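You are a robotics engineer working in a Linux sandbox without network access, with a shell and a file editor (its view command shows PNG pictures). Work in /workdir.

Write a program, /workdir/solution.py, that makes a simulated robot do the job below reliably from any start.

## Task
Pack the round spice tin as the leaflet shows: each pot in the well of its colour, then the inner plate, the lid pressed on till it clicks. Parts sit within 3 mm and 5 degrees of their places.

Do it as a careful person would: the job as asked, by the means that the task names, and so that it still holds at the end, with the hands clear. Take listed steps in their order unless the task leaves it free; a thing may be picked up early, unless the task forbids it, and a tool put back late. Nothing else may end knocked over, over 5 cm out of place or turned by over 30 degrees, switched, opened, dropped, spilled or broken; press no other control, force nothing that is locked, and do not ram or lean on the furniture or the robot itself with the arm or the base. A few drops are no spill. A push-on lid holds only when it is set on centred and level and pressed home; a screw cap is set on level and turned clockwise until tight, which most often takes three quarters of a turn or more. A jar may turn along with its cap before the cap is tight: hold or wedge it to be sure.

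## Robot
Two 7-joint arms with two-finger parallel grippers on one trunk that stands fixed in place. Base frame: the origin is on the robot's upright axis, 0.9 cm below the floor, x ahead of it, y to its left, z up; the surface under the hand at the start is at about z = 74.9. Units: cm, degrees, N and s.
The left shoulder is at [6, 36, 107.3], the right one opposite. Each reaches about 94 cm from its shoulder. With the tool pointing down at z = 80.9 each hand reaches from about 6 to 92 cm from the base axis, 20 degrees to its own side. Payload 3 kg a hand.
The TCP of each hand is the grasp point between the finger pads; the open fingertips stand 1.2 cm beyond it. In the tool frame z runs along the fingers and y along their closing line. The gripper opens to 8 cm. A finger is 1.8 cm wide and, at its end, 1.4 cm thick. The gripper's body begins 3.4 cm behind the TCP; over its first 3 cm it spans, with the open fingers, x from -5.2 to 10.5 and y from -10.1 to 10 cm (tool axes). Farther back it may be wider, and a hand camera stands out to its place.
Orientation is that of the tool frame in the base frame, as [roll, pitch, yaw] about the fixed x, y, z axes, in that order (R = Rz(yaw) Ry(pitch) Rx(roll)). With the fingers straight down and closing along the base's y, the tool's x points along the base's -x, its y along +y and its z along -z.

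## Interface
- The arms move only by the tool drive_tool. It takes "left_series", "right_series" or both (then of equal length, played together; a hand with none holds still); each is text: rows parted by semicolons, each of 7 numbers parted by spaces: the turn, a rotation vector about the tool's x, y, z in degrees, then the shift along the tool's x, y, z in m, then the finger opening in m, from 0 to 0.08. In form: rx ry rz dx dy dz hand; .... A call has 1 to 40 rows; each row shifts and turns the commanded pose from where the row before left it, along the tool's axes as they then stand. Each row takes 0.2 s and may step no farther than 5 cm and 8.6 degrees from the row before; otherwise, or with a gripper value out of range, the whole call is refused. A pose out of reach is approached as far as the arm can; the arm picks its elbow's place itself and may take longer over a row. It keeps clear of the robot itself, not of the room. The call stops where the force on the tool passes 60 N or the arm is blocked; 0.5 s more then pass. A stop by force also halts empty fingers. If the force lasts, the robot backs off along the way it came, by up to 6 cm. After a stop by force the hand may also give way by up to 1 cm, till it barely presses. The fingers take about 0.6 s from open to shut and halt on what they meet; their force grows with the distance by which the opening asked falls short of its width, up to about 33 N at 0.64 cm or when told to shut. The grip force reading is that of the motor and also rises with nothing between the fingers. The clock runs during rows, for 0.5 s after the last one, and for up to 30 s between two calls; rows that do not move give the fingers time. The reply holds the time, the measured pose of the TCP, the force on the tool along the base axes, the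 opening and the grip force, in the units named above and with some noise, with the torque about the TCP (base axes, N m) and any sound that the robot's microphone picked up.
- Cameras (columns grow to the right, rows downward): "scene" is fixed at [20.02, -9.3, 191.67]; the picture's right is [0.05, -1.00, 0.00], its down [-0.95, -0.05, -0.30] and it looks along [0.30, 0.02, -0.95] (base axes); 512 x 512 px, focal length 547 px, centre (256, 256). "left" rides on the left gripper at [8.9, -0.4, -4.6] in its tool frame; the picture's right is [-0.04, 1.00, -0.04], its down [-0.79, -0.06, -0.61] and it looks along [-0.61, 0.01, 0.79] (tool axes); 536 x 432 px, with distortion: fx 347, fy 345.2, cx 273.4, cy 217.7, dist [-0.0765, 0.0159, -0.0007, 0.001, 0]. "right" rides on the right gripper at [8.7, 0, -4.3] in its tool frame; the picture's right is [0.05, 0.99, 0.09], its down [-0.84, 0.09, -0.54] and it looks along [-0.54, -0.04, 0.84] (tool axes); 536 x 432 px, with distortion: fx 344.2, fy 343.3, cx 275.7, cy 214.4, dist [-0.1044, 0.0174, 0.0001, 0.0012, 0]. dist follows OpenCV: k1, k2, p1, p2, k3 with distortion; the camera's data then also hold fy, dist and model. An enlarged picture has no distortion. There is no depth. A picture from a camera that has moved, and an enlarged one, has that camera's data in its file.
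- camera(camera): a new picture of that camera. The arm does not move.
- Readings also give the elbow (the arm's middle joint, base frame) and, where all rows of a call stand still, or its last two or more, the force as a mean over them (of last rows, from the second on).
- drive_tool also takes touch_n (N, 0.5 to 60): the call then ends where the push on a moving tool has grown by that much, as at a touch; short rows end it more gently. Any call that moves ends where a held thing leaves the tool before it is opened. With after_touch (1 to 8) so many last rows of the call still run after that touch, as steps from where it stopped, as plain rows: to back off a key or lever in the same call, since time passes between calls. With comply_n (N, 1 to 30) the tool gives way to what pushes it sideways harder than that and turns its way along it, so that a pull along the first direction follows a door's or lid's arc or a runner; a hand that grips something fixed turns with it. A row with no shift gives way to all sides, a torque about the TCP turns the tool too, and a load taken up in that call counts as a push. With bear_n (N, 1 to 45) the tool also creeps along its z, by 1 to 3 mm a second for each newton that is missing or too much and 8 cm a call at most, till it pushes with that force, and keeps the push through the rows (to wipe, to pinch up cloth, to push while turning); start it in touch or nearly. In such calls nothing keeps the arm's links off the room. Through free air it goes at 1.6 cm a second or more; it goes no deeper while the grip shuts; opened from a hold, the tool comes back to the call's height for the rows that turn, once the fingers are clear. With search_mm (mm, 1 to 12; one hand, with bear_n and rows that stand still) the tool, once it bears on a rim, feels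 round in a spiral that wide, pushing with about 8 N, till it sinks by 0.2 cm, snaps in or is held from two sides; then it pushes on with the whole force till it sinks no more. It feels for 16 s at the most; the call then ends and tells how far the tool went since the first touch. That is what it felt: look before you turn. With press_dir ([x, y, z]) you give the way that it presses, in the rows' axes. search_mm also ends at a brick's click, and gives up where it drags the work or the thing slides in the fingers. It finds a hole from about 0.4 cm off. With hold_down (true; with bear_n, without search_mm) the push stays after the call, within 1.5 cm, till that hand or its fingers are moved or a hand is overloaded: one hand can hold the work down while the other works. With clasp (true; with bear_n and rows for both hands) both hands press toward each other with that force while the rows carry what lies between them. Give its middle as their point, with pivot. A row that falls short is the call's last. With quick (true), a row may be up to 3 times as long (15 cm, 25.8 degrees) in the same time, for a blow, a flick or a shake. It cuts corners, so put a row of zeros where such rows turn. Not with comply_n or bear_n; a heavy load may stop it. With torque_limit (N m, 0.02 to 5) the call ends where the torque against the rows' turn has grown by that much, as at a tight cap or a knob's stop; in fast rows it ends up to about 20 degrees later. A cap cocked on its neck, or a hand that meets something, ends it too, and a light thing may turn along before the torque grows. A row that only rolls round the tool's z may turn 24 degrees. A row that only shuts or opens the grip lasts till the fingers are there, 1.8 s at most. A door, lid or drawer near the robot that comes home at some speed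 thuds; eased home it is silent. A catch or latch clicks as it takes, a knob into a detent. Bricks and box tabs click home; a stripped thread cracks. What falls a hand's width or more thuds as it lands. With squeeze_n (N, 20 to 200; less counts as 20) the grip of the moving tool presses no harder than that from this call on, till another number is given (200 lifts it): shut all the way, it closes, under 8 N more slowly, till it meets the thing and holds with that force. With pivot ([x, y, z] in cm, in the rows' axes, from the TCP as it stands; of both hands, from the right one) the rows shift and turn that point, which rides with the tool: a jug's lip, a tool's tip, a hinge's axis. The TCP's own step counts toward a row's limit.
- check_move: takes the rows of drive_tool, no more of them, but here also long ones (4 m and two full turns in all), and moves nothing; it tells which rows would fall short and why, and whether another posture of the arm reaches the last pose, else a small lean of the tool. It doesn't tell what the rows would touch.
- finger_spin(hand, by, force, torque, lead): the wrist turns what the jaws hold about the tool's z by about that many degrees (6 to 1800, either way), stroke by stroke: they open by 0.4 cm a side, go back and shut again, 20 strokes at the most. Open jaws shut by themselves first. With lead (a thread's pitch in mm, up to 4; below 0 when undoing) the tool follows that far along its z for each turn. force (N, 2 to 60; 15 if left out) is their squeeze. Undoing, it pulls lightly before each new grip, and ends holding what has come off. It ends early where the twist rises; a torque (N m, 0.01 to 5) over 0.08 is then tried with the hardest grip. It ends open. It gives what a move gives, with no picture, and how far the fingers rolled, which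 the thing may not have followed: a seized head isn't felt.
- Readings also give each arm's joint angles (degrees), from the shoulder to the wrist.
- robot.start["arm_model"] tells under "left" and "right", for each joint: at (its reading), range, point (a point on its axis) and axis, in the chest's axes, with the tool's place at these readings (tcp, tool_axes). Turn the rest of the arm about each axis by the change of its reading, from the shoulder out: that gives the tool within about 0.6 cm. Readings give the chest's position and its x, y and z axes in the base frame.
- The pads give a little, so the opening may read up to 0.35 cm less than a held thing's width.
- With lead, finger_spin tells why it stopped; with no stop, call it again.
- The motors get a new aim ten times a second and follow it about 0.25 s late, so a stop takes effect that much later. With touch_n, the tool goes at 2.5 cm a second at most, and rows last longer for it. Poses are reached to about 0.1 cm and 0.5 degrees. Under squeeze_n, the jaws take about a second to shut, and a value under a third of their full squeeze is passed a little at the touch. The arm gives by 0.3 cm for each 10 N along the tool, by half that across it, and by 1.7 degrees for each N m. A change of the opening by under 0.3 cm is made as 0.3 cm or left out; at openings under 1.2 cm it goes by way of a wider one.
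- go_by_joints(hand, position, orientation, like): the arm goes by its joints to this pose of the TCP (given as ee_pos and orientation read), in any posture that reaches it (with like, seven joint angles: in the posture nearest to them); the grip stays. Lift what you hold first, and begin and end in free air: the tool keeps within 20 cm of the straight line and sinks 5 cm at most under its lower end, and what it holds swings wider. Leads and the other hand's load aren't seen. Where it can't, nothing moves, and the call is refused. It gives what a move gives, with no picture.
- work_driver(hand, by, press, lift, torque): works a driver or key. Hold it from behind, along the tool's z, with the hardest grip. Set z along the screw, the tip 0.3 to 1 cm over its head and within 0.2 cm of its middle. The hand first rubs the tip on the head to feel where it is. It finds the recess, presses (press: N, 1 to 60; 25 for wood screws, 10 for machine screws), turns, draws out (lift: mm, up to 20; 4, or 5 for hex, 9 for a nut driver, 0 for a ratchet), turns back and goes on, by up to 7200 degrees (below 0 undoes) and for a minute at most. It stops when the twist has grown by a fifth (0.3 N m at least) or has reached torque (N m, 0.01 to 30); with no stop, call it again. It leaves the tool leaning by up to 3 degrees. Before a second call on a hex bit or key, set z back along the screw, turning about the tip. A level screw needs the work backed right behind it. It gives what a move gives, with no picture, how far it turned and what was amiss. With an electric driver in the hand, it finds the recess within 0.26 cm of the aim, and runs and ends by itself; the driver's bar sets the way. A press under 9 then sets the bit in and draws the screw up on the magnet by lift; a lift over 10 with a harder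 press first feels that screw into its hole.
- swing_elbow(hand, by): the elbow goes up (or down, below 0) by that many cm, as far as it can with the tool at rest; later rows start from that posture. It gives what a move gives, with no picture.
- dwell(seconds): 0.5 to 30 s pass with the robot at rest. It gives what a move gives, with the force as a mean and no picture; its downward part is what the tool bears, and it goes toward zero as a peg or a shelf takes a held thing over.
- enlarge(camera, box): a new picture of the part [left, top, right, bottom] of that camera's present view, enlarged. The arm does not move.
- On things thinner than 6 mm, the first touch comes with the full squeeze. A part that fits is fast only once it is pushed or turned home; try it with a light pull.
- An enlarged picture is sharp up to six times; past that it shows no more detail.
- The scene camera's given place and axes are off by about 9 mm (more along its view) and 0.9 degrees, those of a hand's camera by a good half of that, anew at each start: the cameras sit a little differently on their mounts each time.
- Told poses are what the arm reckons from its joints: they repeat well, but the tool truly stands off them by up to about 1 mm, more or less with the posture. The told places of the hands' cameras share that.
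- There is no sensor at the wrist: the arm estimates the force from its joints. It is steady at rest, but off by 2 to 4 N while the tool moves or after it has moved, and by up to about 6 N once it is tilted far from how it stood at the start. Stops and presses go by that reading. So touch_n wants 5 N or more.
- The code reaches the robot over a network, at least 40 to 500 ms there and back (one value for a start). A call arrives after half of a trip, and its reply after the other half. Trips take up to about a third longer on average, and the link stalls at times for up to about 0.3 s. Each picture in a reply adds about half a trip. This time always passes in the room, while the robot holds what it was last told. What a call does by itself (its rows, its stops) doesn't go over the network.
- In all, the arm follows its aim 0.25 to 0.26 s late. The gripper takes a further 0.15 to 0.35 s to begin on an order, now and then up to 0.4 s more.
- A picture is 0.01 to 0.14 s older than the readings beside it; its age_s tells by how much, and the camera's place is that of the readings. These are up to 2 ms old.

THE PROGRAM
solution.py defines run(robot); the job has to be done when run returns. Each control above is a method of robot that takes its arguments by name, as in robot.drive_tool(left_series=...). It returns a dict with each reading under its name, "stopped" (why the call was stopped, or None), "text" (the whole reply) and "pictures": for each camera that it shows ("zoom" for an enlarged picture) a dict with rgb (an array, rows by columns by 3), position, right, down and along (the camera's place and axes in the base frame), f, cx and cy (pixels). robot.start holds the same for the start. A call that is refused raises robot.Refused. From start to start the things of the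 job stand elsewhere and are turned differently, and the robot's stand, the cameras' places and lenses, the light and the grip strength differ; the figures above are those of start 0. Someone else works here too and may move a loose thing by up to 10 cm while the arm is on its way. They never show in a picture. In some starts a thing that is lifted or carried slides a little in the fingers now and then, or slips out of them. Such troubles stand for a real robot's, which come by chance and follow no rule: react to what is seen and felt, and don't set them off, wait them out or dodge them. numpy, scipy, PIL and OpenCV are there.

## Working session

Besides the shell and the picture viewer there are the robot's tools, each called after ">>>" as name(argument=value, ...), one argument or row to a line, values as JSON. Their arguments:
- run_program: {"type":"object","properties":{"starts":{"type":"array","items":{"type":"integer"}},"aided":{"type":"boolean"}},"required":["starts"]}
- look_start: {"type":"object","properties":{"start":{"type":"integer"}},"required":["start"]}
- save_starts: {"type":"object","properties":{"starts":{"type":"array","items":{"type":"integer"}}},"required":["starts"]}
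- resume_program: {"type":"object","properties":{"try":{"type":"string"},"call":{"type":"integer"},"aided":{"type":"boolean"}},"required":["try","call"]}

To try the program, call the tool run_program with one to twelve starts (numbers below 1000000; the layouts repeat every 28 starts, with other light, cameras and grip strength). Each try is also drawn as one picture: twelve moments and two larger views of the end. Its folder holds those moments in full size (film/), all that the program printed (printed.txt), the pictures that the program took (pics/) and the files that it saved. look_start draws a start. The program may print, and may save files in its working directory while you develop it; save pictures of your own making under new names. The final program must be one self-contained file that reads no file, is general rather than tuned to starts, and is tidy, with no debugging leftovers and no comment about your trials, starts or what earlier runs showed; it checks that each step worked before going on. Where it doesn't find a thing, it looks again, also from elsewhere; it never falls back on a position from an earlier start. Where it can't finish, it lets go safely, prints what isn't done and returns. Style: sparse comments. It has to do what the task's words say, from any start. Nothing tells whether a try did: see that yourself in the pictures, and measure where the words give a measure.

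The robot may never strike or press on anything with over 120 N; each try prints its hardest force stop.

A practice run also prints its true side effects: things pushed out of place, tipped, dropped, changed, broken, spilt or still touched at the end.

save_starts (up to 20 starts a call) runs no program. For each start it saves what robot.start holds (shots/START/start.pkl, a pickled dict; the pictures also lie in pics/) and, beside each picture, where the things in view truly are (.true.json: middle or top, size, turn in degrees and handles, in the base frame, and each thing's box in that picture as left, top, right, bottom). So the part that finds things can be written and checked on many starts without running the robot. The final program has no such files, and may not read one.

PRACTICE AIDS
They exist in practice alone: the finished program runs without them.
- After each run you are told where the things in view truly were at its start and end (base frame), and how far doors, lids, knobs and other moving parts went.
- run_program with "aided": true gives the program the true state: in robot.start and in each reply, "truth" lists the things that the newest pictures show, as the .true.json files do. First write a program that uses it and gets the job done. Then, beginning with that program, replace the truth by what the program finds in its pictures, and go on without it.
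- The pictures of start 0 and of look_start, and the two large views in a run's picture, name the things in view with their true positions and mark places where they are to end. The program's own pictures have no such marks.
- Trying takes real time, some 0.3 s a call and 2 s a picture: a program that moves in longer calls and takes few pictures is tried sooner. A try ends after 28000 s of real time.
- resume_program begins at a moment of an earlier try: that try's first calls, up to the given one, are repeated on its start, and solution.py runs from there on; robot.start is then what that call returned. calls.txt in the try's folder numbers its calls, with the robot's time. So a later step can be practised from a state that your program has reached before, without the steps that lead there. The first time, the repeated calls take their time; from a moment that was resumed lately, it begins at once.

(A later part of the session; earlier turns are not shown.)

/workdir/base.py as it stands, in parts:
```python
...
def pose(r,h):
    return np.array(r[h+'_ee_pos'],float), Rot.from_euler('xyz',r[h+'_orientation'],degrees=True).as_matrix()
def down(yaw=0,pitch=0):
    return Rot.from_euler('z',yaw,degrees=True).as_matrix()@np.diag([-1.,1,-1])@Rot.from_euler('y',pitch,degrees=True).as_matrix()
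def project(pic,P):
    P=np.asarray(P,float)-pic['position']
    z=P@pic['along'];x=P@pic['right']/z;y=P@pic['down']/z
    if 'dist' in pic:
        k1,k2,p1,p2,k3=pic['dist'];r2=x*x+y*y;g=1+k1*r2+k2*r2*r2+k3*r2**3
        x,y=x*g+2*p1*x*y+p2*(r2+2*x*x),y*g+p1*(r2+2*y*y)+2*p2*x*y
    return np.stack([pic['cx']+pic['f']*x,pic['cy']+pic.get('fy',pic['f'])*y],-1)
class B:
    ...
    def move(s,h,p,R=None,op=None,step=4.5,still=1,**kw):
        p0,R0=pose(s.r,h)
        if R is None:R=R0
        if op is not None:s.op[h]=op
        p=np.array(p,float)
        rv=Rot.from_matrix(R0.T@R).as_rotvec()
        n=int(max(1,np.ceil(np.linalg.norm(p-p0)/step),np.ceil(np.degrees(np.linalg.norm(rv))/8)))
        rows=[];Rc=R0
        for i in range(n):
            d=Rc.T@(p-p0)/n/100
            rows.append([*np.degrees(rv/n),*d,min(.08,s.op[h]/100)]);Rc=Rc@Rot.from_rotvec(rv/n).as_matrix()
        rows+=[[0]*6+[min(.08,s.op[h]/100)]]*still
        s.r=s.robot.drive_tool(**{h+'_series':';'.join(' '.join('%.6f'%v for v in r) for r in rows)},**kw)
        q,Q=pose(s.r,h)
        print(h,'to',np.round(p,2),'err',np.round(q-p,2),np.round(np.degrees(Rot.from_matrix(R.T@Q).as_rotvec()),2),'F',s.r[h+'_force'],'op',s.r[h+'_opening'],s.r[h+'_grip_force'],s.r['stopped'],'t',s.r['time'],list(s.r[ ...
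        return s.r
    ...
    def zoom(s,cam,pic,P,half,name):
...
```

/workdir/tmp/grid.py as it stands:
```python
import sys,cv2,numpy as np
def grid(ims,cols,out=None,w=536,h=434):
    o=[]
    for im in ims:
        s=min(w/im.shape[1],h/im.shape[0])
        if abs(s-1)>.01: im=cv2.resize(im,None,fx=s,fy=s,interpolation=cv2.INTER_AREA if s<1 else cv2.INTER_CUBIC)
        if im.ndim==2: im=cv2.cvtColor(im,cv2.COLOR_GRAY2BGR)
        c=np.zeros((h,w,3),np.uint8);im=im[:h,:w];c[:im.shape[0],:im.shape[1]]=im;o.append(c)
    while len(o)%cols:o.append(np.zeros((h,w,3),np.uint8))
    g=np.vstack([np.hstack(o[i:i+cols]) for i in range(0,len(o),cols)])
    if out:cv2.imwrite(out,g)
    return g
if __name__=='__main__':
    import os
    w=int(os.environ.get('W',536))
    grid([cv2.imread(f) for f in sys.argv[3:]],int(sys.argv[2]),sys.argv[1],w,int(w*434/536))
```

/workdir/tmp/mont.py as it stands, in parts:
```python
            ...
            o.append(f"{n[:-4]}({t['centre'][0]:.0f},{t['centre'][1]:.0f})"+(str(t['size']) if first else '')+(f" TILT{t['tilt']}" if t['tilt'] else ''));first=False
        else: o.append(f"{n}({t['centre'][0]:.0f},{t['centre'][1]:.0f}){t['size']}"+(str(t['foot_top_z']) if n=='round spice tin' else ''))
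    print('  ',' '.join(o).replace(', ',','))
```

```bash
cd /workdir; cat > tmp/a.py <<'E'
import sys,glob;sys.path[:0]=['/workdir','/workdir/tmp']
from base import *
from grid import grid
ims=[]
for s in (10,12,13,14):
    D=pickle.load(open(f'runs/005_start{s}/survey.pkl','rb'))
    for v in D['V']:
        if v['tag']=='tin' and s in(10,14): print(s,v['hand'],v['read'][v['hand']+'_joint angles'],v['read'][v['hand']+'_ee_pos'],v['read'][v['hand']+'_orientation'])
    for i in (4,5):
        v=[v for v in D['V'] if v['hand']==('left' if s>11 else 'right')][i]
        ims.append(cv2.resize(v['pic']['rgb'][282:,60:460,::-1],None,fx=2,fy=2,interpolation=cv2.INTER_CUBIC));print(v['read'][v['hand']+'_opening'])
grid(ims,2,'tmp/g.png',800,300)
# mounts
M=[]
for s in range(28):
    d=pickle.load(open(f'shots/{s}/start.pkl','rb'))
    for h in('left','right'):
        p,R=pose(d,h);c=d['pictures'][h]
        M.append([*(R.T@(c['position']-p)),*(R.T@c['along']),*project(c,p),c['f']])
M=np.array(M);np.set_printoptions(precision=2,suppress=True);print(M.mean(0),M.std(0),M.min(0),M.max(0),sep='\n')
E
python3 tmp/a.py
```

```text
10 left [34.0, 53.9, 16.0, 23.7, -20.3, 118.4, -33.2] [62.12, -4.3, 113.97] [-177.6, -16.5, 108.5]
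10 left [34.0, 54.0, 16.0, 23.5, -20.4, 118.5, -33.2] [62.13, -4.26, 113.92] [-177.5, -16.5, 108.5]
10 left [33.8, 51.7, 14.2, 27.8, -18.1, 116.5, -31.9] [62.13, -4.35, 113.82] [-177.6, -16.4, 109.5]
10 right [-5.2, 34.5, 35.4, 73.3, -10.6, 82.5, 63.1] [70.14, -10.39, 108.14] [180.0, -9.9, 144.7]
10 right [10.4, 58.9, 29.1, 27.4, -16.4, 110.9, 36.8] [72.95, -10.51, 107.19] [-178.2, -16.5, 168.4]
10 right [-2.3, 33.4, 31.9, 73.3, -24.5, 84.9, -44.8] [71.59, -14.96, 108.11] [-179.9, -9.9, -105.3]
3.99
2.01
4.0
2.0
4.0
2.0
14 left [28.4, 50.1, 19.4, 41.5, -22.5, 96.3, -50.6] [67.51, -6.04, 108.19] [180.0, -10.0, 88.8]
14 left [32.6, 57.4, 14.8, 27.8, -20.6, 102.8, -49.7] [67.61, -6.35, 107.85] [-179.8, -10.8, 92.1]
14 left [33.2, 58.8, 14.6, 24.9, -20.2, 104.5, -46.3] [67.35, -6.41, 107.92] [-179.9, -10.7, 95.8]
14 right [17.1, 22.0, 7.8, 86.5, 5.4, 77.6, 54.5] [64.66, -7.69, 108.03] [-179.8, -10.0, 148.5]
14 right [19.7, 57.0, 9.9, 28.5, -3.2, 114.7, 19.4] [69.66, -7.43, 106.73] [-178.3, -20.4, -174.0]
14 right [9.1, 22.5, 17.7, 86.4, -15.0, 78.7, -48.9] [66.65, -12.54, 108.13] [-180.0, -10.1, -101.4]
4.0
2.0
[  8.88  -0.11  -4.45  -0.56  -0.01   0.82 273.57 399.93 340.62]
[ 0.37  0.37  0.19  0.05  0.04  0.03 24.34 26.8  26.73]
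[  8.23  -0.82  -4.84  -0.63  -0.07   0.78 220.58 344.29 290.3 ]
[  9.55   0.55  -4.    -0.48   0.06   0.87 327.27 457.08 388.8 ]
```

View /workdir/tmp/g.png

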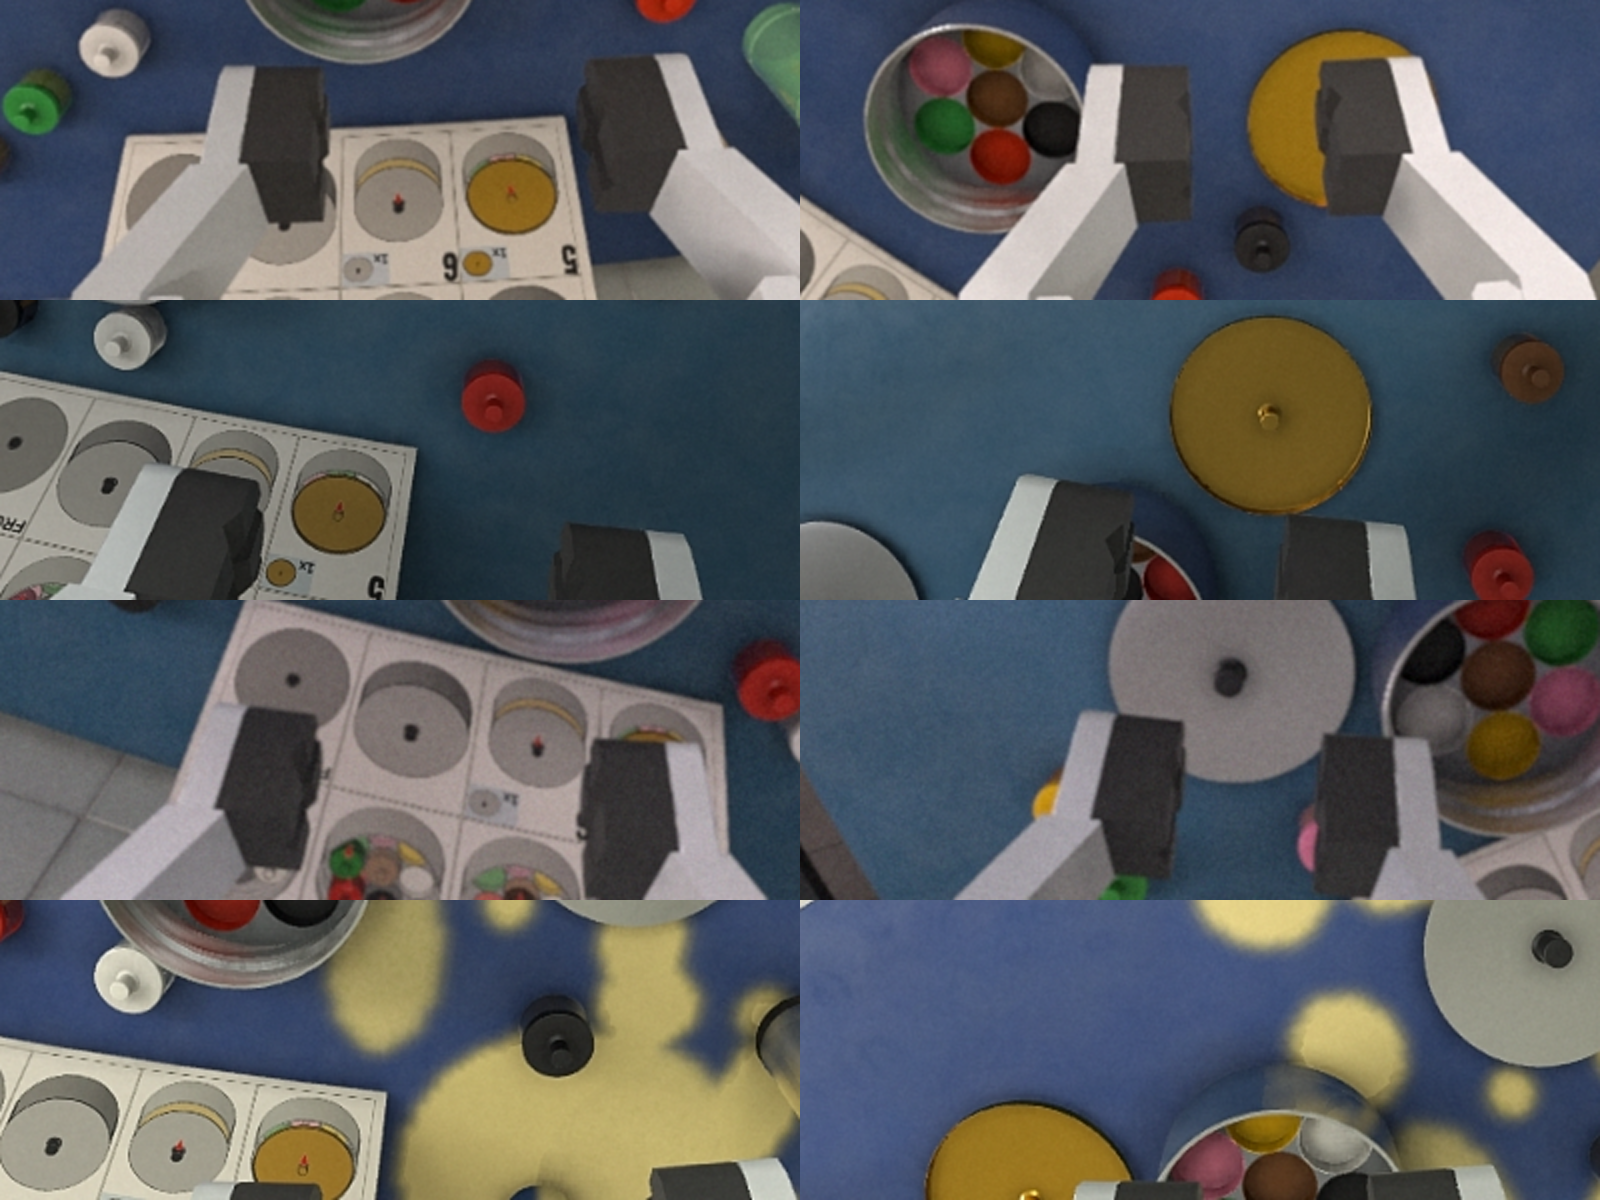

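```bash
cd /workdir; mkdir -p src; cat > tmp/v0.py <<'E'
import sys,glob;sys.path[:0]=['/workdir','/workdir/tmp']
import numpy as np,cv2,pickle
from scipy.optimize import least_squares
from scipy import ndimage
from grid import grid
np.set_printoptions(precision=3,suppress=True,linewidth=160)
def rot(v): return cv2.Rodrigues(np.asarray(v,float))[0]
class View:
    def __init__(s,pic,mount):
        s.rgb=pic['rgb'];s.img=np.sqrt(pic['rgb'].astype(np.float32)+6)*16
        s.C0=np.array(pic['position'],float);A=np.array([pic['right'],pic['down'],pic['along']],float)
        u,_,v=np.linalg.svd(A);s.A0=u@v
        s.f=np.array([pic['f'],pic.get('fy',pic['f'])]);s.c=np.array([pic['cx'],pic['cy']])-.5;s.dist=np.array(pic.get('dist',np.zeros(5)));s.mount=mount
    def frame(s,m=None):
        m=s.mount if m is None else m
        return s.C0+m[:3]@s.A0,rot(m[3:6])@s.A0
    def project(s,P,m=None):
        m=s.mount if m is None else m
        C,A=s.frame(m);Q=(P-C)@A.T;z=np.maximum(Q[...,2],1e-3);x=Q[...,0]/z;y=Q[...,1]/z
        k1,k2,p1,p2,k3=s.dist;r2=np.minimum(x*x+y*y,2.2);g=1+r2*(k1+r2*(k2+r2*k3))
        return np.stack([x*g+2*p1*x*y+p2*(r2+2*x*x),y*g+p1*(r2+2*y*y)+2*p2*x*y],-1)*s.f*(1+m[6])+s.c+m[7:9]
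    def inside(s,u,m=2):
        h,w=s.img.shape[:2];return (u[...,0]>m)&(u[...,0]<w-1-m)&(u[...,1]>m)&(u[...,1]<h-1-m)
    def sample(s,u):
        return cv2.remap(s.img,u.astype(np.float32),None,cv2.INTER_LINEAR,borderMode=cv2.BORDER_REPLICATE)
def circle(c,r,a): return np.stack([c[0]+r*np.cos(a),c[1]+r*np.sin(a),c[2]+0*a],-1)
def normals(v,c,r,a):
    u=v.project(circle(c,r,a));t=v.project(circle(c,r,a+.01))-u;n=t[:,::-1]*[-1,1];return u,n/np.linalg.norm(n,axis=1)[:,None]
def grad(v,u,n):
    return np.linalg.norm(v.sample(u+.6*n)-v.sample(u-.6*n),axis=-1)
def edges(v,u,n,w):
    t=np.arange(-w,w+.01,.25);U=u[:,None]+t[None,:,None]*n[:,None]
    g=np.linalg.norm(ndimage.gaussian_filter1d(v.sample(U),2.4,axis=1,order=1,mode='nearest'),axis=-1)*4
    k=g.argmax(1);i=np.arange(len(u));ok=(k>1)&(k<len(t)-2)&v.inside(u,w+1)&(g[i,k]>5)
    return U[i,k],ok
def load(s):
    D=pickle.load(open(glob.glob(f'/workdir/runs/005_start{s}/survey.pkl')[0],'rb'))
    M={h:np.zeros(9) for h in('left','right')};V=[]
    for d in D['V']:
        v=View(d['pic'],M[d['hand']]);v.hand=d['hand'];v.tag=d['tag'];v.read=d['read'];V.append(v)
    return D['T'],V,M
def calib(s,free_int=False):
    T,V,M=load(s);tin=T['round spice tin'];z0=tin['foot_top_z'][0];S=tin['size'][0]/20
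    O=np.array([[*T['spice tin lid']['centre'][:2],z0+1.0*S,10.05*S],[*tin['centre'][:2],z0+8.7*S,10*S],[*T['brass inner plate']['centre'][:2],z0+.4*S,9.5*S]])
    O=O[:2]
    a=np.linspace(0,2*np.pi,90,endpoint=False)
    for it,w in enumerate((2.5,2.5,2)):
        obs=[]
        for v in V:
            for j,o in enumerate(O):
                u,n=normals(v,o,o[3],a)
                if v.inside(u).mean()<.5:continue
                if it==0:
                    sh=np.mgrid[-14:14.1:.7,-14:14.1:.7].reshape(2,-1).T
                    sc=np.minimum(grad(v,u[None]+sh[:,None],n[None]),80).mean(1);u=u+sh[sc.argmax()]
                e,ok=edges(v,u,n,w)
                if ok.mean()>.3:obs.append((v,j,a[ok],e[ok],n[ok]))
        def res(x):
            m={'left':x[:9],'right':x[9:18]};o=x[18:].reshape(-1,4)
            return np.concatenate([((v.project(circle(o[j],o[j,3],aa),m[v.hand])-e)*n).sum(1) for v,j,aa,e,n in obs]+[x[:18]*np.tile([1,1,1,50,50,50]+([1,.01,.01] if free_int else [1e6,1e3,1e3]),2)])
        r=least_squares(res,np.r_[M['left'],M['right'],O.ravel()],loss='soft_l1',f_scale=.4,x_scale='jac')
        M['left'][:]=r.x[:9];M['right'][:]=r.x[9:18];O=r.x[18:].reshape(-1,4)
    print(s,'rms',np.median(abs(r.fun)).round(2),'lid',O[0]-[*T['spice tin lid']['centre'][:2],z0,10*S],'tin',O[1]-[*tin['centre'][:2],tin['foot_top_z'][1],10*S],'dz/S',((O[1,2]-O[0,2])/S).round(2))
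    for h in M:print('   ',M[h][:3],np.degrees(M[h][3:6]),M[h][6:] if free_int else '')
    return T,V,M,O
if __name__=='__main__':
    out={}
    for s in (0,1,3,8,10,12,13,14,17,21):
        T,V,M,O=calib(s);out[s]=(M,O)
    pickle.dump(out,open('/workdir/tmp/cal0.pkl','wb'))
    for s in (0,8,21):calib(s,True)
E
time python3 tmp/v0.py
```

```text
0 rms 0.17 lid [-0.013 -0.006  0.71   0.084] tin [-0.021  0.096 -0.046 -0.002] dz/S 7.83
    [-0.64  -0.197  0.217] [ 0.008 -0.183  0.118] 
    [-0.     0.102 -0.259] [-0.128 -0.382 -0.182] 
1 rms 0.32 lid [-0.01  -0.003  1.014  0.049] tin [ 0.181  0.058 -0.003 -0.167] dz/S 7.77
    [-0.137 -0.242  0.698] [0.043 0.103 0.296] 
    [-0.381  1.15   0.683] [-0.312  0.205 -0.257] 
3 rms 0.31 lid [ 0.008 -0.06   0.925  0.066] tin [ 0.147  0.029 -0.06  -0.093] dz/S 7.74
    [-0.035 -0.593  0.137] [ 0.067 -0.04  -0.525] 
    [-0.268  0.231  0.244] [-0.14  -0.158  0.082] 
8 rms 0.2 lid [-0.075  0.177  0.942  0.107] tin [-0.035  0.078 -0.058  0.043] dz/S 7.74
    [-0.015 -0.395 -0.914] [ 0.446 -0.243  0.417] 
    [ 0.625  0.365 -0.724] [-0.091  0.551  0.768] 
10 rms 0.25 lid [-0.131 -0.151  1.192  0.095] tin [-0.132 -0.178  0.19   0.005] dz/S 7.68
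    [-0.658 -0.36   1.368] [ 0.03  -0.769 -0.214] 
    [-0.193  0.515 -1.417] [-0.122  0.315  0.817] 
12 rms 0.23 lid [ 0.032 -0.027  0.996  0.122] tin [ 0.066 -0.051 -0.029  0.055] dz/S 7.71
    [-0.474 -0.656  0.371] [ 0.425 -0.847  0.432] 
    [ 0.004  0.284 -0.408] [-0.373 -0.368  0.354] 
13 rms 0.24 lid [0.048 0.068 0.994 0.11 ] tin [ 0.114  0.007 -0.071  0.073] dz/S 7.64
    [ 0.322 -0.487 -0.302] [-0.188  0.666 -0.311] 
    [ 0.529 -0.057 -0.882] [-0.066  0.457 -0.121] 
14 rms 0.3 lid [ 0.056 -0.031  1.074  0.093] tin [ 0.058 -0.024 -0.096 -0.011] dz/S 7.57
    [ 0.416 -0.258  0.631] [-0.067 -0.262 -0.128] 
    [-0.639  0.227 -0.336] [ 0.493 -0.191  0.045] 
17 rms 0.27 lid [-0.083  0.208  1.081  0.079] tin [ 0.075  0.138  0.088 -0.138] dz/S 7.75
    [0.667 0.147 0.45 ] [ 0.136  0.272 -0.063] 
    [ 0.195 -0.579  0.578] [ 0.366  0.058 -0.058] 
21 rms 0.21 lid [ 0.012 -0.014  0.975  0.099] tin [0.086 0.066 0.041 0.034] dz/S 7.72
    [ 0.099 -0.106  0.273] [-0.167 -0.027 -0.562] 
    [ 0.427  0.259 -0.219] [-0.469 -0.111  0.11 ] 
0 rms 0.16 lid [-0.02   0.008  0.709  0.077] tin [-0.017  0.09  -0.021 -0.001] dz/S 7.86
    [-0.605 -0.159  0.191] [-0.009 -0.279  0.139] [0.    0.943 0.165]
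    [-0.027  0.119 -0.44 ] [-0.117 -0.329 -0.185] [ 0.003 -0.514  0.155]
8 rms 0.17 lid [-0.075  0.183  0.938  0.104] tin [-0.033  0.076 -0.062  0.048] dz/S 7.74
    [ 0.043 -0.4   -1.017] [ 0.446 -0.27   0.419] [ 0.002  0.592 -0.041]
    [ 0.603  0.387 -0.833] [-0.268  0.616  0.777] [ 0.003 -0.657 -1.049]
21 rms 0.2 lid [ 0.012 -0.014  0.941  0.095] tin [0.085 0.06  0.032 0.042] dz/S 7.75
    [ 0.125 -0.091  0.094] [-0.16  -0.021 -0.558] [0.004 0.196 0.143]
    [ 0.397  0.261 -0.514] [-0.462 -0.193  0.107] [0.007 0.259 0.048]
real	0m14.237s
user	0m25.148s
sys	0m0.880s
```

```bash
cd /workdir; cat > tmp/polar.py <<'E'
from v0 import *
cal=pickle.load(open('/workdir/tmp/cal0.pkl','rb'))
a=np.linspace(0,2*np.pi,48,endpoint=False)
def stack(V,c,S,rs,zs):
    E=np.zeros((len(zs),len(rs)));N=E+1e-6
    R,Z=np.meshgrid(rs,zs)
    for v in V:
        def pr(a):return v.project(np.stack([c[0]+S*R.reshape(-1,1)*np.cos(a),c[1]+S*R.reshape(-1,1)*np.sin(a),c[2]+S*Z.reshape(-1,1)+0*a],-1))
        if not v.inside(v.project(np.array(c)),30):continue
        u=pr(a);t=pr(a+.01)-u;n=t[...,::-1]*[-1,1];n/=np.linalg.norm(n,axis=-1)[...,None]
        ok=v.inside(u)&(u[...,1]<340);E+=(np.minimum(grad(v,u,n),60)*ok).sum(1).reshape(E.shape);N+=ok.sum(1).reshape(E.shape)
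    return E/N
def centre(V,c,S,r,z):
    best=max(((stack(V,[c[0]+dx,c[1]+dy,c[2]],S,[r],[z])[0,0],dx,dy) for dx in np.arange(-.15,.2,.05) for dy in np.arange(-.15,.2,.05)))
    return [c[0]+best[1],c[1]+best[2],c[2]]
spec={'tin':(np.arange(8.8,10.4,.03),np.arange(9.5,4,-.08)),'well':(np.arange(2.4,3.6,.02),np.arange(3,-.5,-.06)),'pot':(np.arange(.3,3.2,.04),np.arange(6,-.5,-.1)),'plate':(np.arange(8.8,10,.02),np.arange(2,-.5,-.05)),'pknob':(np.arange(.3,1.6,.02),np.arange(3,-.5,-.05)),'lid':(np.arange(9.3,10.5,.02),np.arange(2,-.5,-.05)),'lknob':(np.arange(.4,1.8,.02),np.arange(4,.5,-.05))}
E={k:0 for k in spec}
for s in (0,8,12,21):
    T,V,M=load(s)
    for h in M:M[h][:]=cal[s][0][h]
    O=cal[s][1];S=O[0,3]/10.1;z0=O[1,2]-8.66*S
    E['tin']+=stack(V,[*O[1,:2],z0],S,*spec['tin']);E['well']+=stack(V,[*O[1,:2],z0],S,*spec['well'])
    E['lid']+=stack(V,[*O[0,:2],z0],S,*spec['lid']);E['lknob']+=stack(V,[*O[0,:2],z0],S,*spec['lknob'])
    c=centre(V,[*T['brass inner plate']['centre'][:2],z0],S,9.5,.4)
    E['plate']+=stack(V,c,S,*spec['plate']);E['pknob']+=stack(V,c,S,*spec['pknob'])
    for n in('turmeric','salt','rock salt'):
        c=centre(V,[*T[n+' pot']['centre'][:2],z0],S,2.8,3.6);E['pot']+=stack(V,c,S,*spec['pot'])
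ims=[]
for k,(rs,zs) in spec.items():
    e=E[k];pk=np.argwhere((e==ndimage.maximum_filter(e,7))&(e>.25*e.max()))
    print(k,[(round(float(rs[j]),2),round(float(zs[i]),2),round(float(e[i,j]/e.max()),2)) for i,j in pk])
    im=cv2.resize(cv2.applyColorMap((255*(e/e.max())**.7).astype(np.uint8),cv2.COLORMAP_TURBO),(300,400),interpolation=cv2.INTER_NEAREST)
    cv2.putText(im,f'{k} r{rs[0]:.1f}-{rs[-1]:.1f} z{zs[0]:.1f}..{zs[-1]:.1f}',(3,14),0,.5,(255,255,255),1);ims.append(im)
grid(ims,4,'/workdir/tmp/g.png',300,400)
E
cd tmp; python3 polar.py
```

```text
tin [(9.67, 8.78, 0.71), (10.03, 8.62, 1.0), (9.22, 6.22, 0.54), (9.94, 6.22, 0.34)]
well [(3.0, 1.86, 1.0), (2.88, 0.78, 0.57)]
pot [(1.18, 5.9, 0.26), (1.7, 5.4, 0.25), (0.74, 5.2, 0.42), (0.58, 3.7, 0.34), (2.82, 3.6, 1.0), (0.3, 2.8, 0.27), (2.9, 0.7, 0.35)]
plate [(9.46, 0.95, 1.0), (9.5, 0.4, 0.88)]
pknob [(0.86, 2.05, 0.84), (0.3, 0.95, 0.66), (0.3, 0.5, 0.65), (0.6, 0.1, 1.0), (0.36, -0.25, 0.98), (0.76, -0.45, 0.87)]
lid [(10.1, 0.9, 1.0)]
lknob [(1.18, 3.1, 1.0), (1.36, 1.05, 0.97)]
```

View /workdir/tmp/g.png

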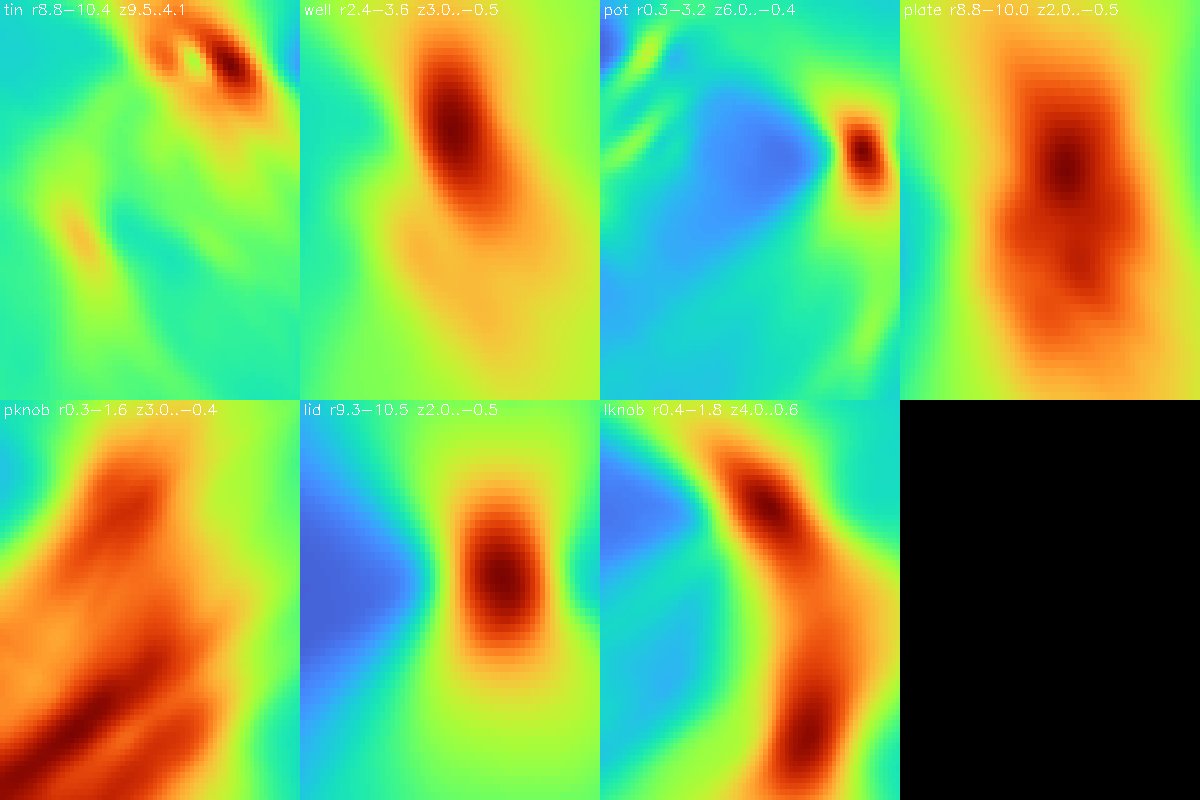

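```bash
cd /workdir; sed -e "s/,'t',s.r\['time'\],list(s.r\['pictures'\]))/,[l for l in s.r['text'].split(chr(10)) if not l.startswith(('left','right','chest','time','stopped','truth'))])/" -i base.py; cat base.py > solution.py; cat >> solution.py <<'E'
def run(robot):
    b=B(robot);V=[];z0=74.87;S=.924
    def snap(h,tag,P=None,half=4):
        r=robot.camera(camera=h);p=r['pictures'][h]
        rd={k:v for k,v in b.r.items() if k not in('pictures','text','truth')}
        V.append(dict(hand=h,tag=tag,pic=p,read=rd))
        if P is not None:
            z=b.zoom(h,p,P,half,'z')
            if z:V.append(dict(hand=h,tag=tag+'z',pic=z['pictures']['zoom'],read=rd))
        return r
    def tr(r,*names):print('   TRUE',[(t['name'],t['centre'],t['foot_top_z'],t['tilt']) for t in r['truth'] if any(n in t['name'] for n in names)])
    h='left';c=np.array([45.2,-2.95,z0])
    b.move('right',[60,-42,105],down())
    for yaw in(-60,0,60):
        R=down(yaw,10);b.move(h,c+[0,0,13]-R[:,0]*1,R);snap(h,'tin',c+[0,0,1.5],6)
    p=np.array([67.6,7.5,z0])
    for yaw in(60,0):
        R=down(yaw,0);b.move(h,p+[0,0,9]+R[:,0]*2,R,op=4);snap(h,'pot',p+[0,0,2.5],4)
    b.move(h,p+[0,0,8],down(),op=3)
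    b.move(h,p+[0,0,3],down(),step=.1,touch_n=5)
    b.move(h,pose(b.r,h)[0],down(),still=3)
    b.move(h,p+[0,0,3.7*S+1.2+.25],down())
    b.move(h,p+[0,0,3.7*S+1.2+.25],down(),op=0,still=3)
    b.move(h,p+[0,0,15],down());tr(snap(h,'held'),'turm')
    b.move(h,c+[0,0,15],down());tr(snap(h,'hover'),'turm')
    b.move(h,c+[0,0,8],down());tr(snap(h,'low'),'turm')
    b.move(h,c+[0,0,4.2],down(),step=.1,touch_n=5)
    b.move(h,pose(b.r,h)[0],down(),still=3);tr(snap(h,'in'),'turm','round')
    b.move(h,pose(b.r,h)[0],down(),op=2.6,still=3)
    b.move(h,c+[0,0,15],down());tr(snap(h,'placed'),'turm','round')
    for h,p,zk,nm in(('left',np.array([46.1,23.9,z0]),.2,'plate'),('right',np.array([75.1,-41.8,z0]),1.,'lid')):
        b.move(h,p+[0,0,15],down(),op=4)
        b.move(h,p+[-3,0,8],down(),op=4);snap(h,nm,p+[0,0,zk+1],3)
        b.move(h,p+[0,0,zk+4],down(),op=4)
        b.move(h,p+[0,0,zk+.5],down(),step=.1,touch_n=5)
        b.move(h,p+[0,0,zk+1.5],down())
        b.move(h,p+[0,0,zk+1.5],down(),op=0,still=3)
        b.move(h,p+[0,0,13],down())
        b.move(h,c+[0,0,13],down());tr(snap(h,nm+'held'),nm)
        b.move(h,c+[0,0,6],down(),step=.2,touch_n=5);tr(snap(h,nm+'in'),nm,'round')
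        if nm=='lid':
            for f in (10,20,30,45):
                b.move(h,pose(b.r,h)[0],down(),still=8,bear_n=f);tr(snap(h,nm+'in'),nm,'round')
        b.move(h,pose(b.r,h)[0],down(),op=4,still=3)
        b.move(h,c+[0,0,22],down());tr(snap(h,nm+'placed'),nm,'round')
        b.move(h,[50,30 if h=='left' else -30,110],down())
    pickle.dump(dict(V=V),open('survey.pkl','wb'))
E
sed -i 's/s.save(r,name);print(name.*/pass/' solution.py
```

```text
(no output)
```

>>> run_program(
  starts=[0],
  aided=true,
)

```text
start 0: the program crashed; ended at 18 s after 18 calls; force stops 0; side effects: none; picture: runs/006_start0/film.png
truly, at the start (base frame, cm): round spice tin middle [45.2, -3.0, 78.9], turned 166.0 degrees; ajwain pot middle [85.9, 26.9, 77.3], turned 169.0 degrees; rock salt pot middle [53.6, -18.2, 77.3], turned -69.0 degrees; chilli pot middle [51.8, -26.1, 77.3], turned -144.0 degrees; turmeric pot middle [67.6, 7.5, 77.3], turned -164.0 degrees; salt pot middle [65.5, 39.1, 77.3], turned 150.0 degrees; mustard pot middle [71.3, -9.9, 77.3], turned 161.0 degrees; fennel pot middle [84.0, 35.1, 77.3], turned 171.0 degrees; brass inner plate middle [46.1, 23.9, 75.8], turned 89.0 degrees; spice tin lid middle [75.1, -41.8, 76.3], turned 4.0 degrees; vacuum flask middle [39.2, 45.1, 88.1], turned 44.0 degrees; leaflet middle [92.5, -3.8, 88.1], turned -92.0 degrees
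truly, at the end (base frame, cm): round spice tin middle [45.2, -3.0, 78.9], turned 166.0 degrees; ajwain pot middle [85.9, 26.9, 77.3], turned 169.0 degrees; rock salt pot middle [53.6, -18.2, 77.3], turned -69.0 degrees; chilli pot middle [51.8, -26.1, 77.3], turned -144.0 degrees; turmeric pot middle [67.6, 7.5, 77.3], turned -164.0 degrees; mustard pot middle [71.3, -9.9, 77.3], turned 161.0 degrees; fennel pot middle [84.0, 35.1, 77.3], turned 171.0 degrees; brass inner plate middle [46.1, 23.9, 75.8], turned 89.0 degrees; spice tin lid middle [75.1, -41.8, 76.3], turned 4.0 degrees; leaflet middle [92.5, -3.8, 88.1], turned -92.0 degrees
right to [ 60. -42. 105.] err [-0.07  0.01  0.07] [-0.1  0.  -0. ] F [-0.5, 0.0, -1.0] op 8.0 0.2 None []
left to [45.69 -3.8  87.7 ] err [ 0.03 -0.04  0.03] [-0.02  0.2   0.1 ] F [0.4, -1.2, -0.3] op 8.0 0.1 None []
left to [46.18 -2.95 87.7 ] err [0.01 0.1  0.02] [ 0.22 -0.2  -0.1 ] F [1.1, -0.8, -1.1] op 8.0 0.1 None []
left to [45.69 -2.1  87.7 ] err [-0.   -0.06 -0.03] [-0.05  0.   -0.3 ] F [0.3, -0.5, 0.1] op 8.0 0.2 None []
left to [66.6   5.77 83.87] err [ 0.03 -0.01 -0.05] [-0.1 -0.   0.2] F [-1.7, -1.7, 0.9] op 4.0 0.1 None []
left to [65.6   7.5  83.87] err [-0.05 -0.16  0.02] [ 0.  -0.2  0.2] F [-0.5, -1.1, 1.1] op 4.0 0.0 None []
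left to [67.6   7.5  82.87] err [ 0.05  0.08 -0.01] [ 0.   0.3 -0.4] F [0.1, 0.2, 1.0] op 3.0 0.0 None []
Traceback (most recent call last):
  File "solution.py", line 65, in run
    b.move(h,p+[0,0,3],down(),step=.1,touch_n=5)
    ~~~~~~^^^^^^^^^^^^^^^^^^^^^^^^^^^^^^^^^^^^^^
  File "solution.py", line 30, in move
    s.r=s.robot.drive_tool(**{h+'_series':';'.join(' '.join('%.6f'%v for v in r) for r in rows)},**kw)
        ~~~~~~~~~~~~~~~~~~^^^^^^^^^^^^^^^^^^^^^^^^^^^^^^^^^^^^^^^^^^^^^^^^^^^^^^^^^^^^^^^^^^^^^^^^^^^^
Refused: the rows must be a list of 1 to 40 entries
```

```bash
cd /workdir; sed -i 's/        rows=\[\];Rc=R0/        rows=[];Rc=R0;n=min(n,39-still)/' solution.py base.py
```

```text
(no output)
```

>>> run_program(
  starts=[0],
  aided=true,
)

```text
start 0: the program ran to its end; ended at 117 s after 75 calls; force stops 1, the hardest at 121 N; side effects: none; picture: runs/007_start0/film.png
truly, at the start (base frame, cm): round spice tin middle [45.2, -3.0, 78.9], turned 166.0 degrees; ajwain pot middle [85.9, 26.9, 77.3], turned 169.0 degrees; rock salt pot middle [53.6, -18.2, 77.3], turned -69.0 degrees; chilli pot middle [51.8, -26.1, 77.3], turned -144.0 degrees; turmeric pot middle [67.6, 7.5, 77.3], turned -164.0 degrees; salt pot middle [65.5, 39.1, 77.3], turned 150.0 degrees; mustard pot middle [71.3, -9.9, 77.3], turned 161.0 degrees; fennel pot middle [84.0, 35.1, 77.3], turned 171.0 degrees; brass inner plate middle [46.1, 23.9, 75.8], turned 89.0 degrees; spice tin lid middle [75.1, -41.8, 76.3], turned 4.0 degrees; vacuum flask middle [39.2, 45.1, 88.1], turned 44.0 degrees; leaflet middle [92.5, -3.8, 88.1], turned -92.0 degrees
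truly, at the end (base frame, cm): round spice tin middle [45.2, -3.0, 78.9], turned 166.0 degrees; ajwain pot middle [85.9, 26.9, 77.3], turned 169.0 degrees; rock salt pot middle [53.6, -18.2, 77.3], turned -69.0 degrees; chilli pot middle [51.8, -26.1, 77.3], turned -144.0 degrees; mustard pot middle [71.3, -9.9, 77.3], turned 161.0 degrees; fennel pot middle [84.0, 35.1, 77.3], turned 171.0 degrees; brass inner plate middle [45.3, -3.0, 81.6], turned 89.0 degrees; spice tin lid middle [45.2, -3.0, 83.7], turned 10.0 degrees; vacuum flask middle [39.2, 45.1, 88.1], turned 44.0 degrees
0.] F [1.0, 0.0, -2.0] op 4.0 0.1 None []
right to [ 75.1  -41.8   77.37] err [ 0.   -0.04 -0.04] [-0.  0. -0.] F [1.2, -0.3, -1.9] op 2.16 33.0 None []
right to [ 75.1  -41.8   87.87] err [-0.03  0.    0.05] [-0.  0. -0.] F [0.2, 0.2, -2.2] op 2.15 32.8 None []
right to [45.2  -2.95 87.87] err [-0.02  0.05  0.07] [-0.  0. -0.] F [0.0, -0.7, -2.5] op 2.15 32.9 None []
   TRUE [('spice tin lid', [45.2, -2.9, 86.9], [85.4, 88.4], 0)]
right to [45.2  -2.95 80.87] err [ 0.02 -0.03  4.04] [-0.  0. -0.] F [0.7, 0.8, -1.1] op 2.15 33.3 stopped in row 17 (right hand): the force on the tool changed by as much as was asked; the commanded pose now lies on the row's line, as far along as the tool got []
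   TRUE [('round spice tin', [45.2, -3.0, 78.9], [74.9, 82.9], 0), ('spice tin lid', [45.2, -3.0, 83.9], [82.4, 85.3], 0)]
right to [45.22 -2.98 84.91] err [ 0.02  0.06 -0.03] [-0.  -0.1 -0. ] F [-0.3, -1.8, 10.0] op 2.15 33.1 None []
   TRUE [('round spice tin', [45.2, -3.0, 78.9], [74.9, 82.9], 0), ('spice tin lid', [45.2, -2.9, 83.8], [82.3, 85.3], 0)]
right to [45.24 -2.92 84.88] err [-0.01 -0.03 -0.15] [-0.1 -0.2  0.2] F [-2.1, -4.1, 16.8] op 2.15 33.2 None ['heard: snap']
   TRUE [('round spice tin', [45.2, -3.0, 78.9], [74.9, 82.9], 0), ('spice tin lid', [45.2, -3.0, 83.7], [82.3, 85.2], 0)]
right to [45.23 -2.95 84.73] err [ 0.01  0.   -0.06] [ 0.  -0.3  0.1] F [-6.3, -7.7, 29.2] op 2.15 33.3 None []
   TRUE [('round spice tin', [45.2, -2.9, 78.9], [74.9, 82.9], 0), ('spice tin lid', [45.2, -2.9, 83.7], [82.3, 85.2], 0)]
right to [45.24 -2.95 84.67] err [0.01 0.   0.  ] [-0.  -0.1 -0.1] F [-10.3, -10.5, 42.8] op 2.15 32.9 None []
   TRUE [('round spice tin', [45.2, -2.9, 78.9], [74.9, 82.9], 0), ('spice tin lid', [45.2, -2.9, 83.7], [82.3, 85.2], 0)]
right to [45.25 -2.95 84.67] err [ 0.    0.16 -0.27] [ 0.   0.1 -0.1] F [0.0, -0.2, -1.6] op 3.33 0.0 stopped in row 3 (right hand): the force on the tool passed its limit at 121 N (the readings are from after the stop); the commanded pose is now the measured one ['stops so far: 1, the hardest at 121 N']
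right to [45.2  -2.95 96.87] err [-0.07  0.1  -0.07] [-0.1 -0.2 -0.1] F [0.9, -0.2, -0.4] op 4.03 0.1 None ['stops so far: 1, the hardest at 121 N']
   TRUE [('round spice tin', [45.2, -3.0, 78.9], [74.9, 82.9], 0), ('spice tin lid', [45.2, -3.0, 83.7], [82.3, 85.2], 0)]
right to [ 50. -30. 110.] err [ 0.06 -0.08  0.05] [-0.2 -0.2 -0.1] F [0.1, -0.6, -1.4] op 4.03 0.1 None ['stops so far: 1, the hardest at 121 N']
```

```bash
cd /workdir; sed -e 's/the force on the tool changed by as much.*got/TOUCH/' runs/007_start0/printed.txt | sed -n 8,46p | cut -c1-200; python3 - <<'E'
import sys;sys.path[:0]=['/workdir/tmp']
import pickle;from grid import grid
V=pickle.load(open('runs/007_start0/survey.pkl','rb'))['V']
t=[v['tag'] for v in V]
grid([V[t.index(k)]['pic']['rgb'][:,:,::-1] for k in('tin','tinz','pot','held','hover','low','in','placed','plateheld','plateplaced','lidheld','lidplaced')],4,'tmp/g.png',400,324)
E
```

```text
left to [67.6   7.5  77.87] err [ 0.03 -0.01  1.48] [ 0.1 -0.1  0. ] F [-0.8, -0.1, 1.1] op 3.0 0.1 stopped in row 30 (left hand): TOUCH []
left to [67.63  7.49 79.35] err [0.   0.01 0.  ] [ 0.2 -0.1  0. ] F [-0.7, 0.1, 1.4] op 3.0 0.0 None []
left to [67.6   7.5  79.74] err [ 0.01  0.01 -0.04] [ 0.2 -0.1  0. ] F [-1.0, 1.0, 0.5] op 3.0 0.1 None []
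left to [67.6   7.5  79.74] err [-0.08  0.    0.05] [-0.3 -0.1 -0. ] F [-0.4, -0.4, 0.9] op 1.35 32.7 None []
left to [67.6   7.5  89.87] err [ 0.05 -0.03  0.06] [ 0.2  0.4 -0. ] F [0.6, -0.5, -0.9] op 1.35 33.2 None []
   TRUE [('turmeric pot', [67.8, 7.4, 87.5], [85.0, 90.0], 1)]
left to [45.2  -2.95 89.87] err [-0.02  0.06 -0.18] [-0.2 -0.1 -0.1] F [0.1, 0.6, 0.0] op 1.35 33.4 None []
   TRUE [('turmeric pot', [45.4, -2.9, 87.2], [84.8, 89.7], 0)]
left to [45.2  -2.95 82.87] err [ 0.09 -0.01  0.  ] [-0.2 -0.1 -0.1] F [-0.3, -1.7, -0.1] op 1.35 32.7 None []
   TRUE [('turmeric pot', [45.5, -3.0, 80.4], [78.0, 82.9], 0)]
left to [45.2  -2.95 79.07] err [ 0.13 -0.03  2.52] [ 0.3 -0.2 -0.1] F [0.0, -1.3, 1.0] op 1.35 33.7 stopped in row 16 (left hand): TOUCH []
left to [45.33 -2.98 81.59] err [-0.04  0.    0.01] [-0.1  0.3  0.4] F [0.2, -1.4, -0.3] op 1.35 32.6 None []
   TRUE [('round spice tin', [45.2, -3.0, 78.9], [74.9, 82.9], 0), ('turmeric pot', [45.4, -3.1, 79.1], [76.7, 81.6], 0)]
left to [45.29 -2.98 81.6 ] err [-0.01  0.    0.  ] [-0.2 -0.2 -0.1] F [0.2, -1.3, -0.9] op 2.65 0.0 None []
left to [45.2  -2.95 89.87] err [-0.02  0.03  0.01] [ 0.3 -0.2 -0.1] F [0.0, -0.8, 0.6] op 2.65 0.0 None []
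   TRUE [('round spice tin', [45.2, -3.0, 78.9], [74.9, 82.9], 0), ('turmeric pot', [45.3, -3.0, 77.9], [75.4, 80.3], 0)]
left to [46.1  23.9  89.87] err [-0.02  0.03 -0.01] [ 0.1  0.3 -0.1] F [0.1, -1.4, 0.5] op 4.05 0.1 None []
left to [43.1  23.9  82.87] err [ 0.05 -0.03  0.01] [-0.1 -0.1 -0.1] F [0.3, 0.1, 1.0] op 4.05 0.0 None []
left to [46.1  23.9  79.07] err [0.02 0.09 0.01] [-0.1  0.1  0.4] F [0.1, -1.1, 1.0] op 4.05 0.0 None []
left to [46.1  23.9  75.57] err [ 0.06 -0.03  0.87] [-0.1  0.1 -0.1] F [-0.9, -1.6, 2.3] op 4.05 0.1 stopped in row 29 (left hand): TOUCH []
left to [46.1  23.9  76.57] err [-0.01  0.09 -0.07] [-0.1  0.1 -0.1] F [-0.6, -0.8, 1.3] op 4.05 0.3 None []
left to [46.1  23.9  76.57] err [-0.02 -0.03  0.07] [-0.1  0.1 -0.1] F [-0.7, -0.5, 0.3] op 1.64 32.3 None []
left to [46.1  23.9  87.87] err [-0.1  -0.01 -0.07] [ 0.3 -0.2  0.4] F [-0.3, -0.4, -4.4] op 1.64 32.6 None []
left to [45.2  -2.95 87.87] err [0.07 0.06 0.02] [ 0.  -0.2  0.1] F [0.3, 0.2, -3.1] op 1.64 33.3 None []
   TRUE [('brass inner plate', [45.2, -3.0, 87.1], [86.1, 88.1], 0)]
left to [45.2  -2.95 80.87] err [0.11 0.04 1.46] [ 0.   0.1 -0.2] F [1.0, -0.2, -0.9] op 1.64 32.0 stopped in row 32 (left hand): TOUCH []
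   TRUE [('round spice tin', [45.2, -3.0, 78.9], [74.9, 82.9], 0), ('brass inner plate', [45.3, -3.0, 81.6], [80.6, 82.5], 0)]
left to [45.31 -2.91 82.33] err [ 0.01  0.   -0.11] [-0.1  0.2 -0.2] F [1.0, -0.8, 1.0] op 4.04 0.0 None []
left to [45.2  -2.95 96.87] err [-0.08  0.06  0.08] [-0.   0.1  0.3] F [-0.2, 0.1, 1.1] op 4.04 0.1 None []
   TRUE [('round spice tin', [45.2, -3.0, 78.9], [74.9, 82.9], 0), ('brass inner plate', [45.3, -3.0, 81.6], [80.6, 82.5], 0)]
left to [ 50.  30. 110.] err [-0.04  0.   -0.04] [-0.2  0.1 -0.1] F [1.0, -0.7, -0.1] op 4.04 0.1 None []
right to [ 75.1  -41.8   89.87] err [-0.05 -0.05 -0.02] [-0.  0. -0.] F [0.8, 0.5, -2.2] op 4.0 0.1 None []
right to [ 72.1  -41.8   82.87] err [0.03 0.   0.04] [-0.  0. -0.] F [1.1, 0.2, -0.9] op 4.0 0.1 None []
right to [ 75.1  -41.8   79.87] err [-0.03 -0.02 -0.06] [-0.   0.1 -0. ] F [-0.2, -0.8, -1.3] op 4.0 0.0 None []
right to [ 75.1  -41.8   76.37] err [ 0.02 -0.04  0.65] [-0.  0. -0.] F [0.7, -0.4, -0.2] op 4.0 0.0 stopped in row 33 (right hand): TOUCH []
right to [ 75.1  -41.8   77.37] err [-0.01  0.05 -0.04] [-0.  0. -0.] F [1.0, 0.0, -2.0] op 4.0 0.1 None []
right to [ 75.1  -41.8   77.37] err [ 0.   -0.04 -0.04] [-0.  0. -0.] F [1.2, -0.3, -1.9] op 2.16 33.0 None []
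right to [ 75.1  -41.8   87.87] err [-0.03  0.    0.05] [-0.  0. -0.] F [0.2, 0.2, -2.2] op 2.15 32.8 None []
right to [45.2  -2.95 87.87] err [-0.02  0.05  0.07] [-0.  0. -0.] F [0.0, -0.7, -2.5] op 2.15 32.9 None []
```

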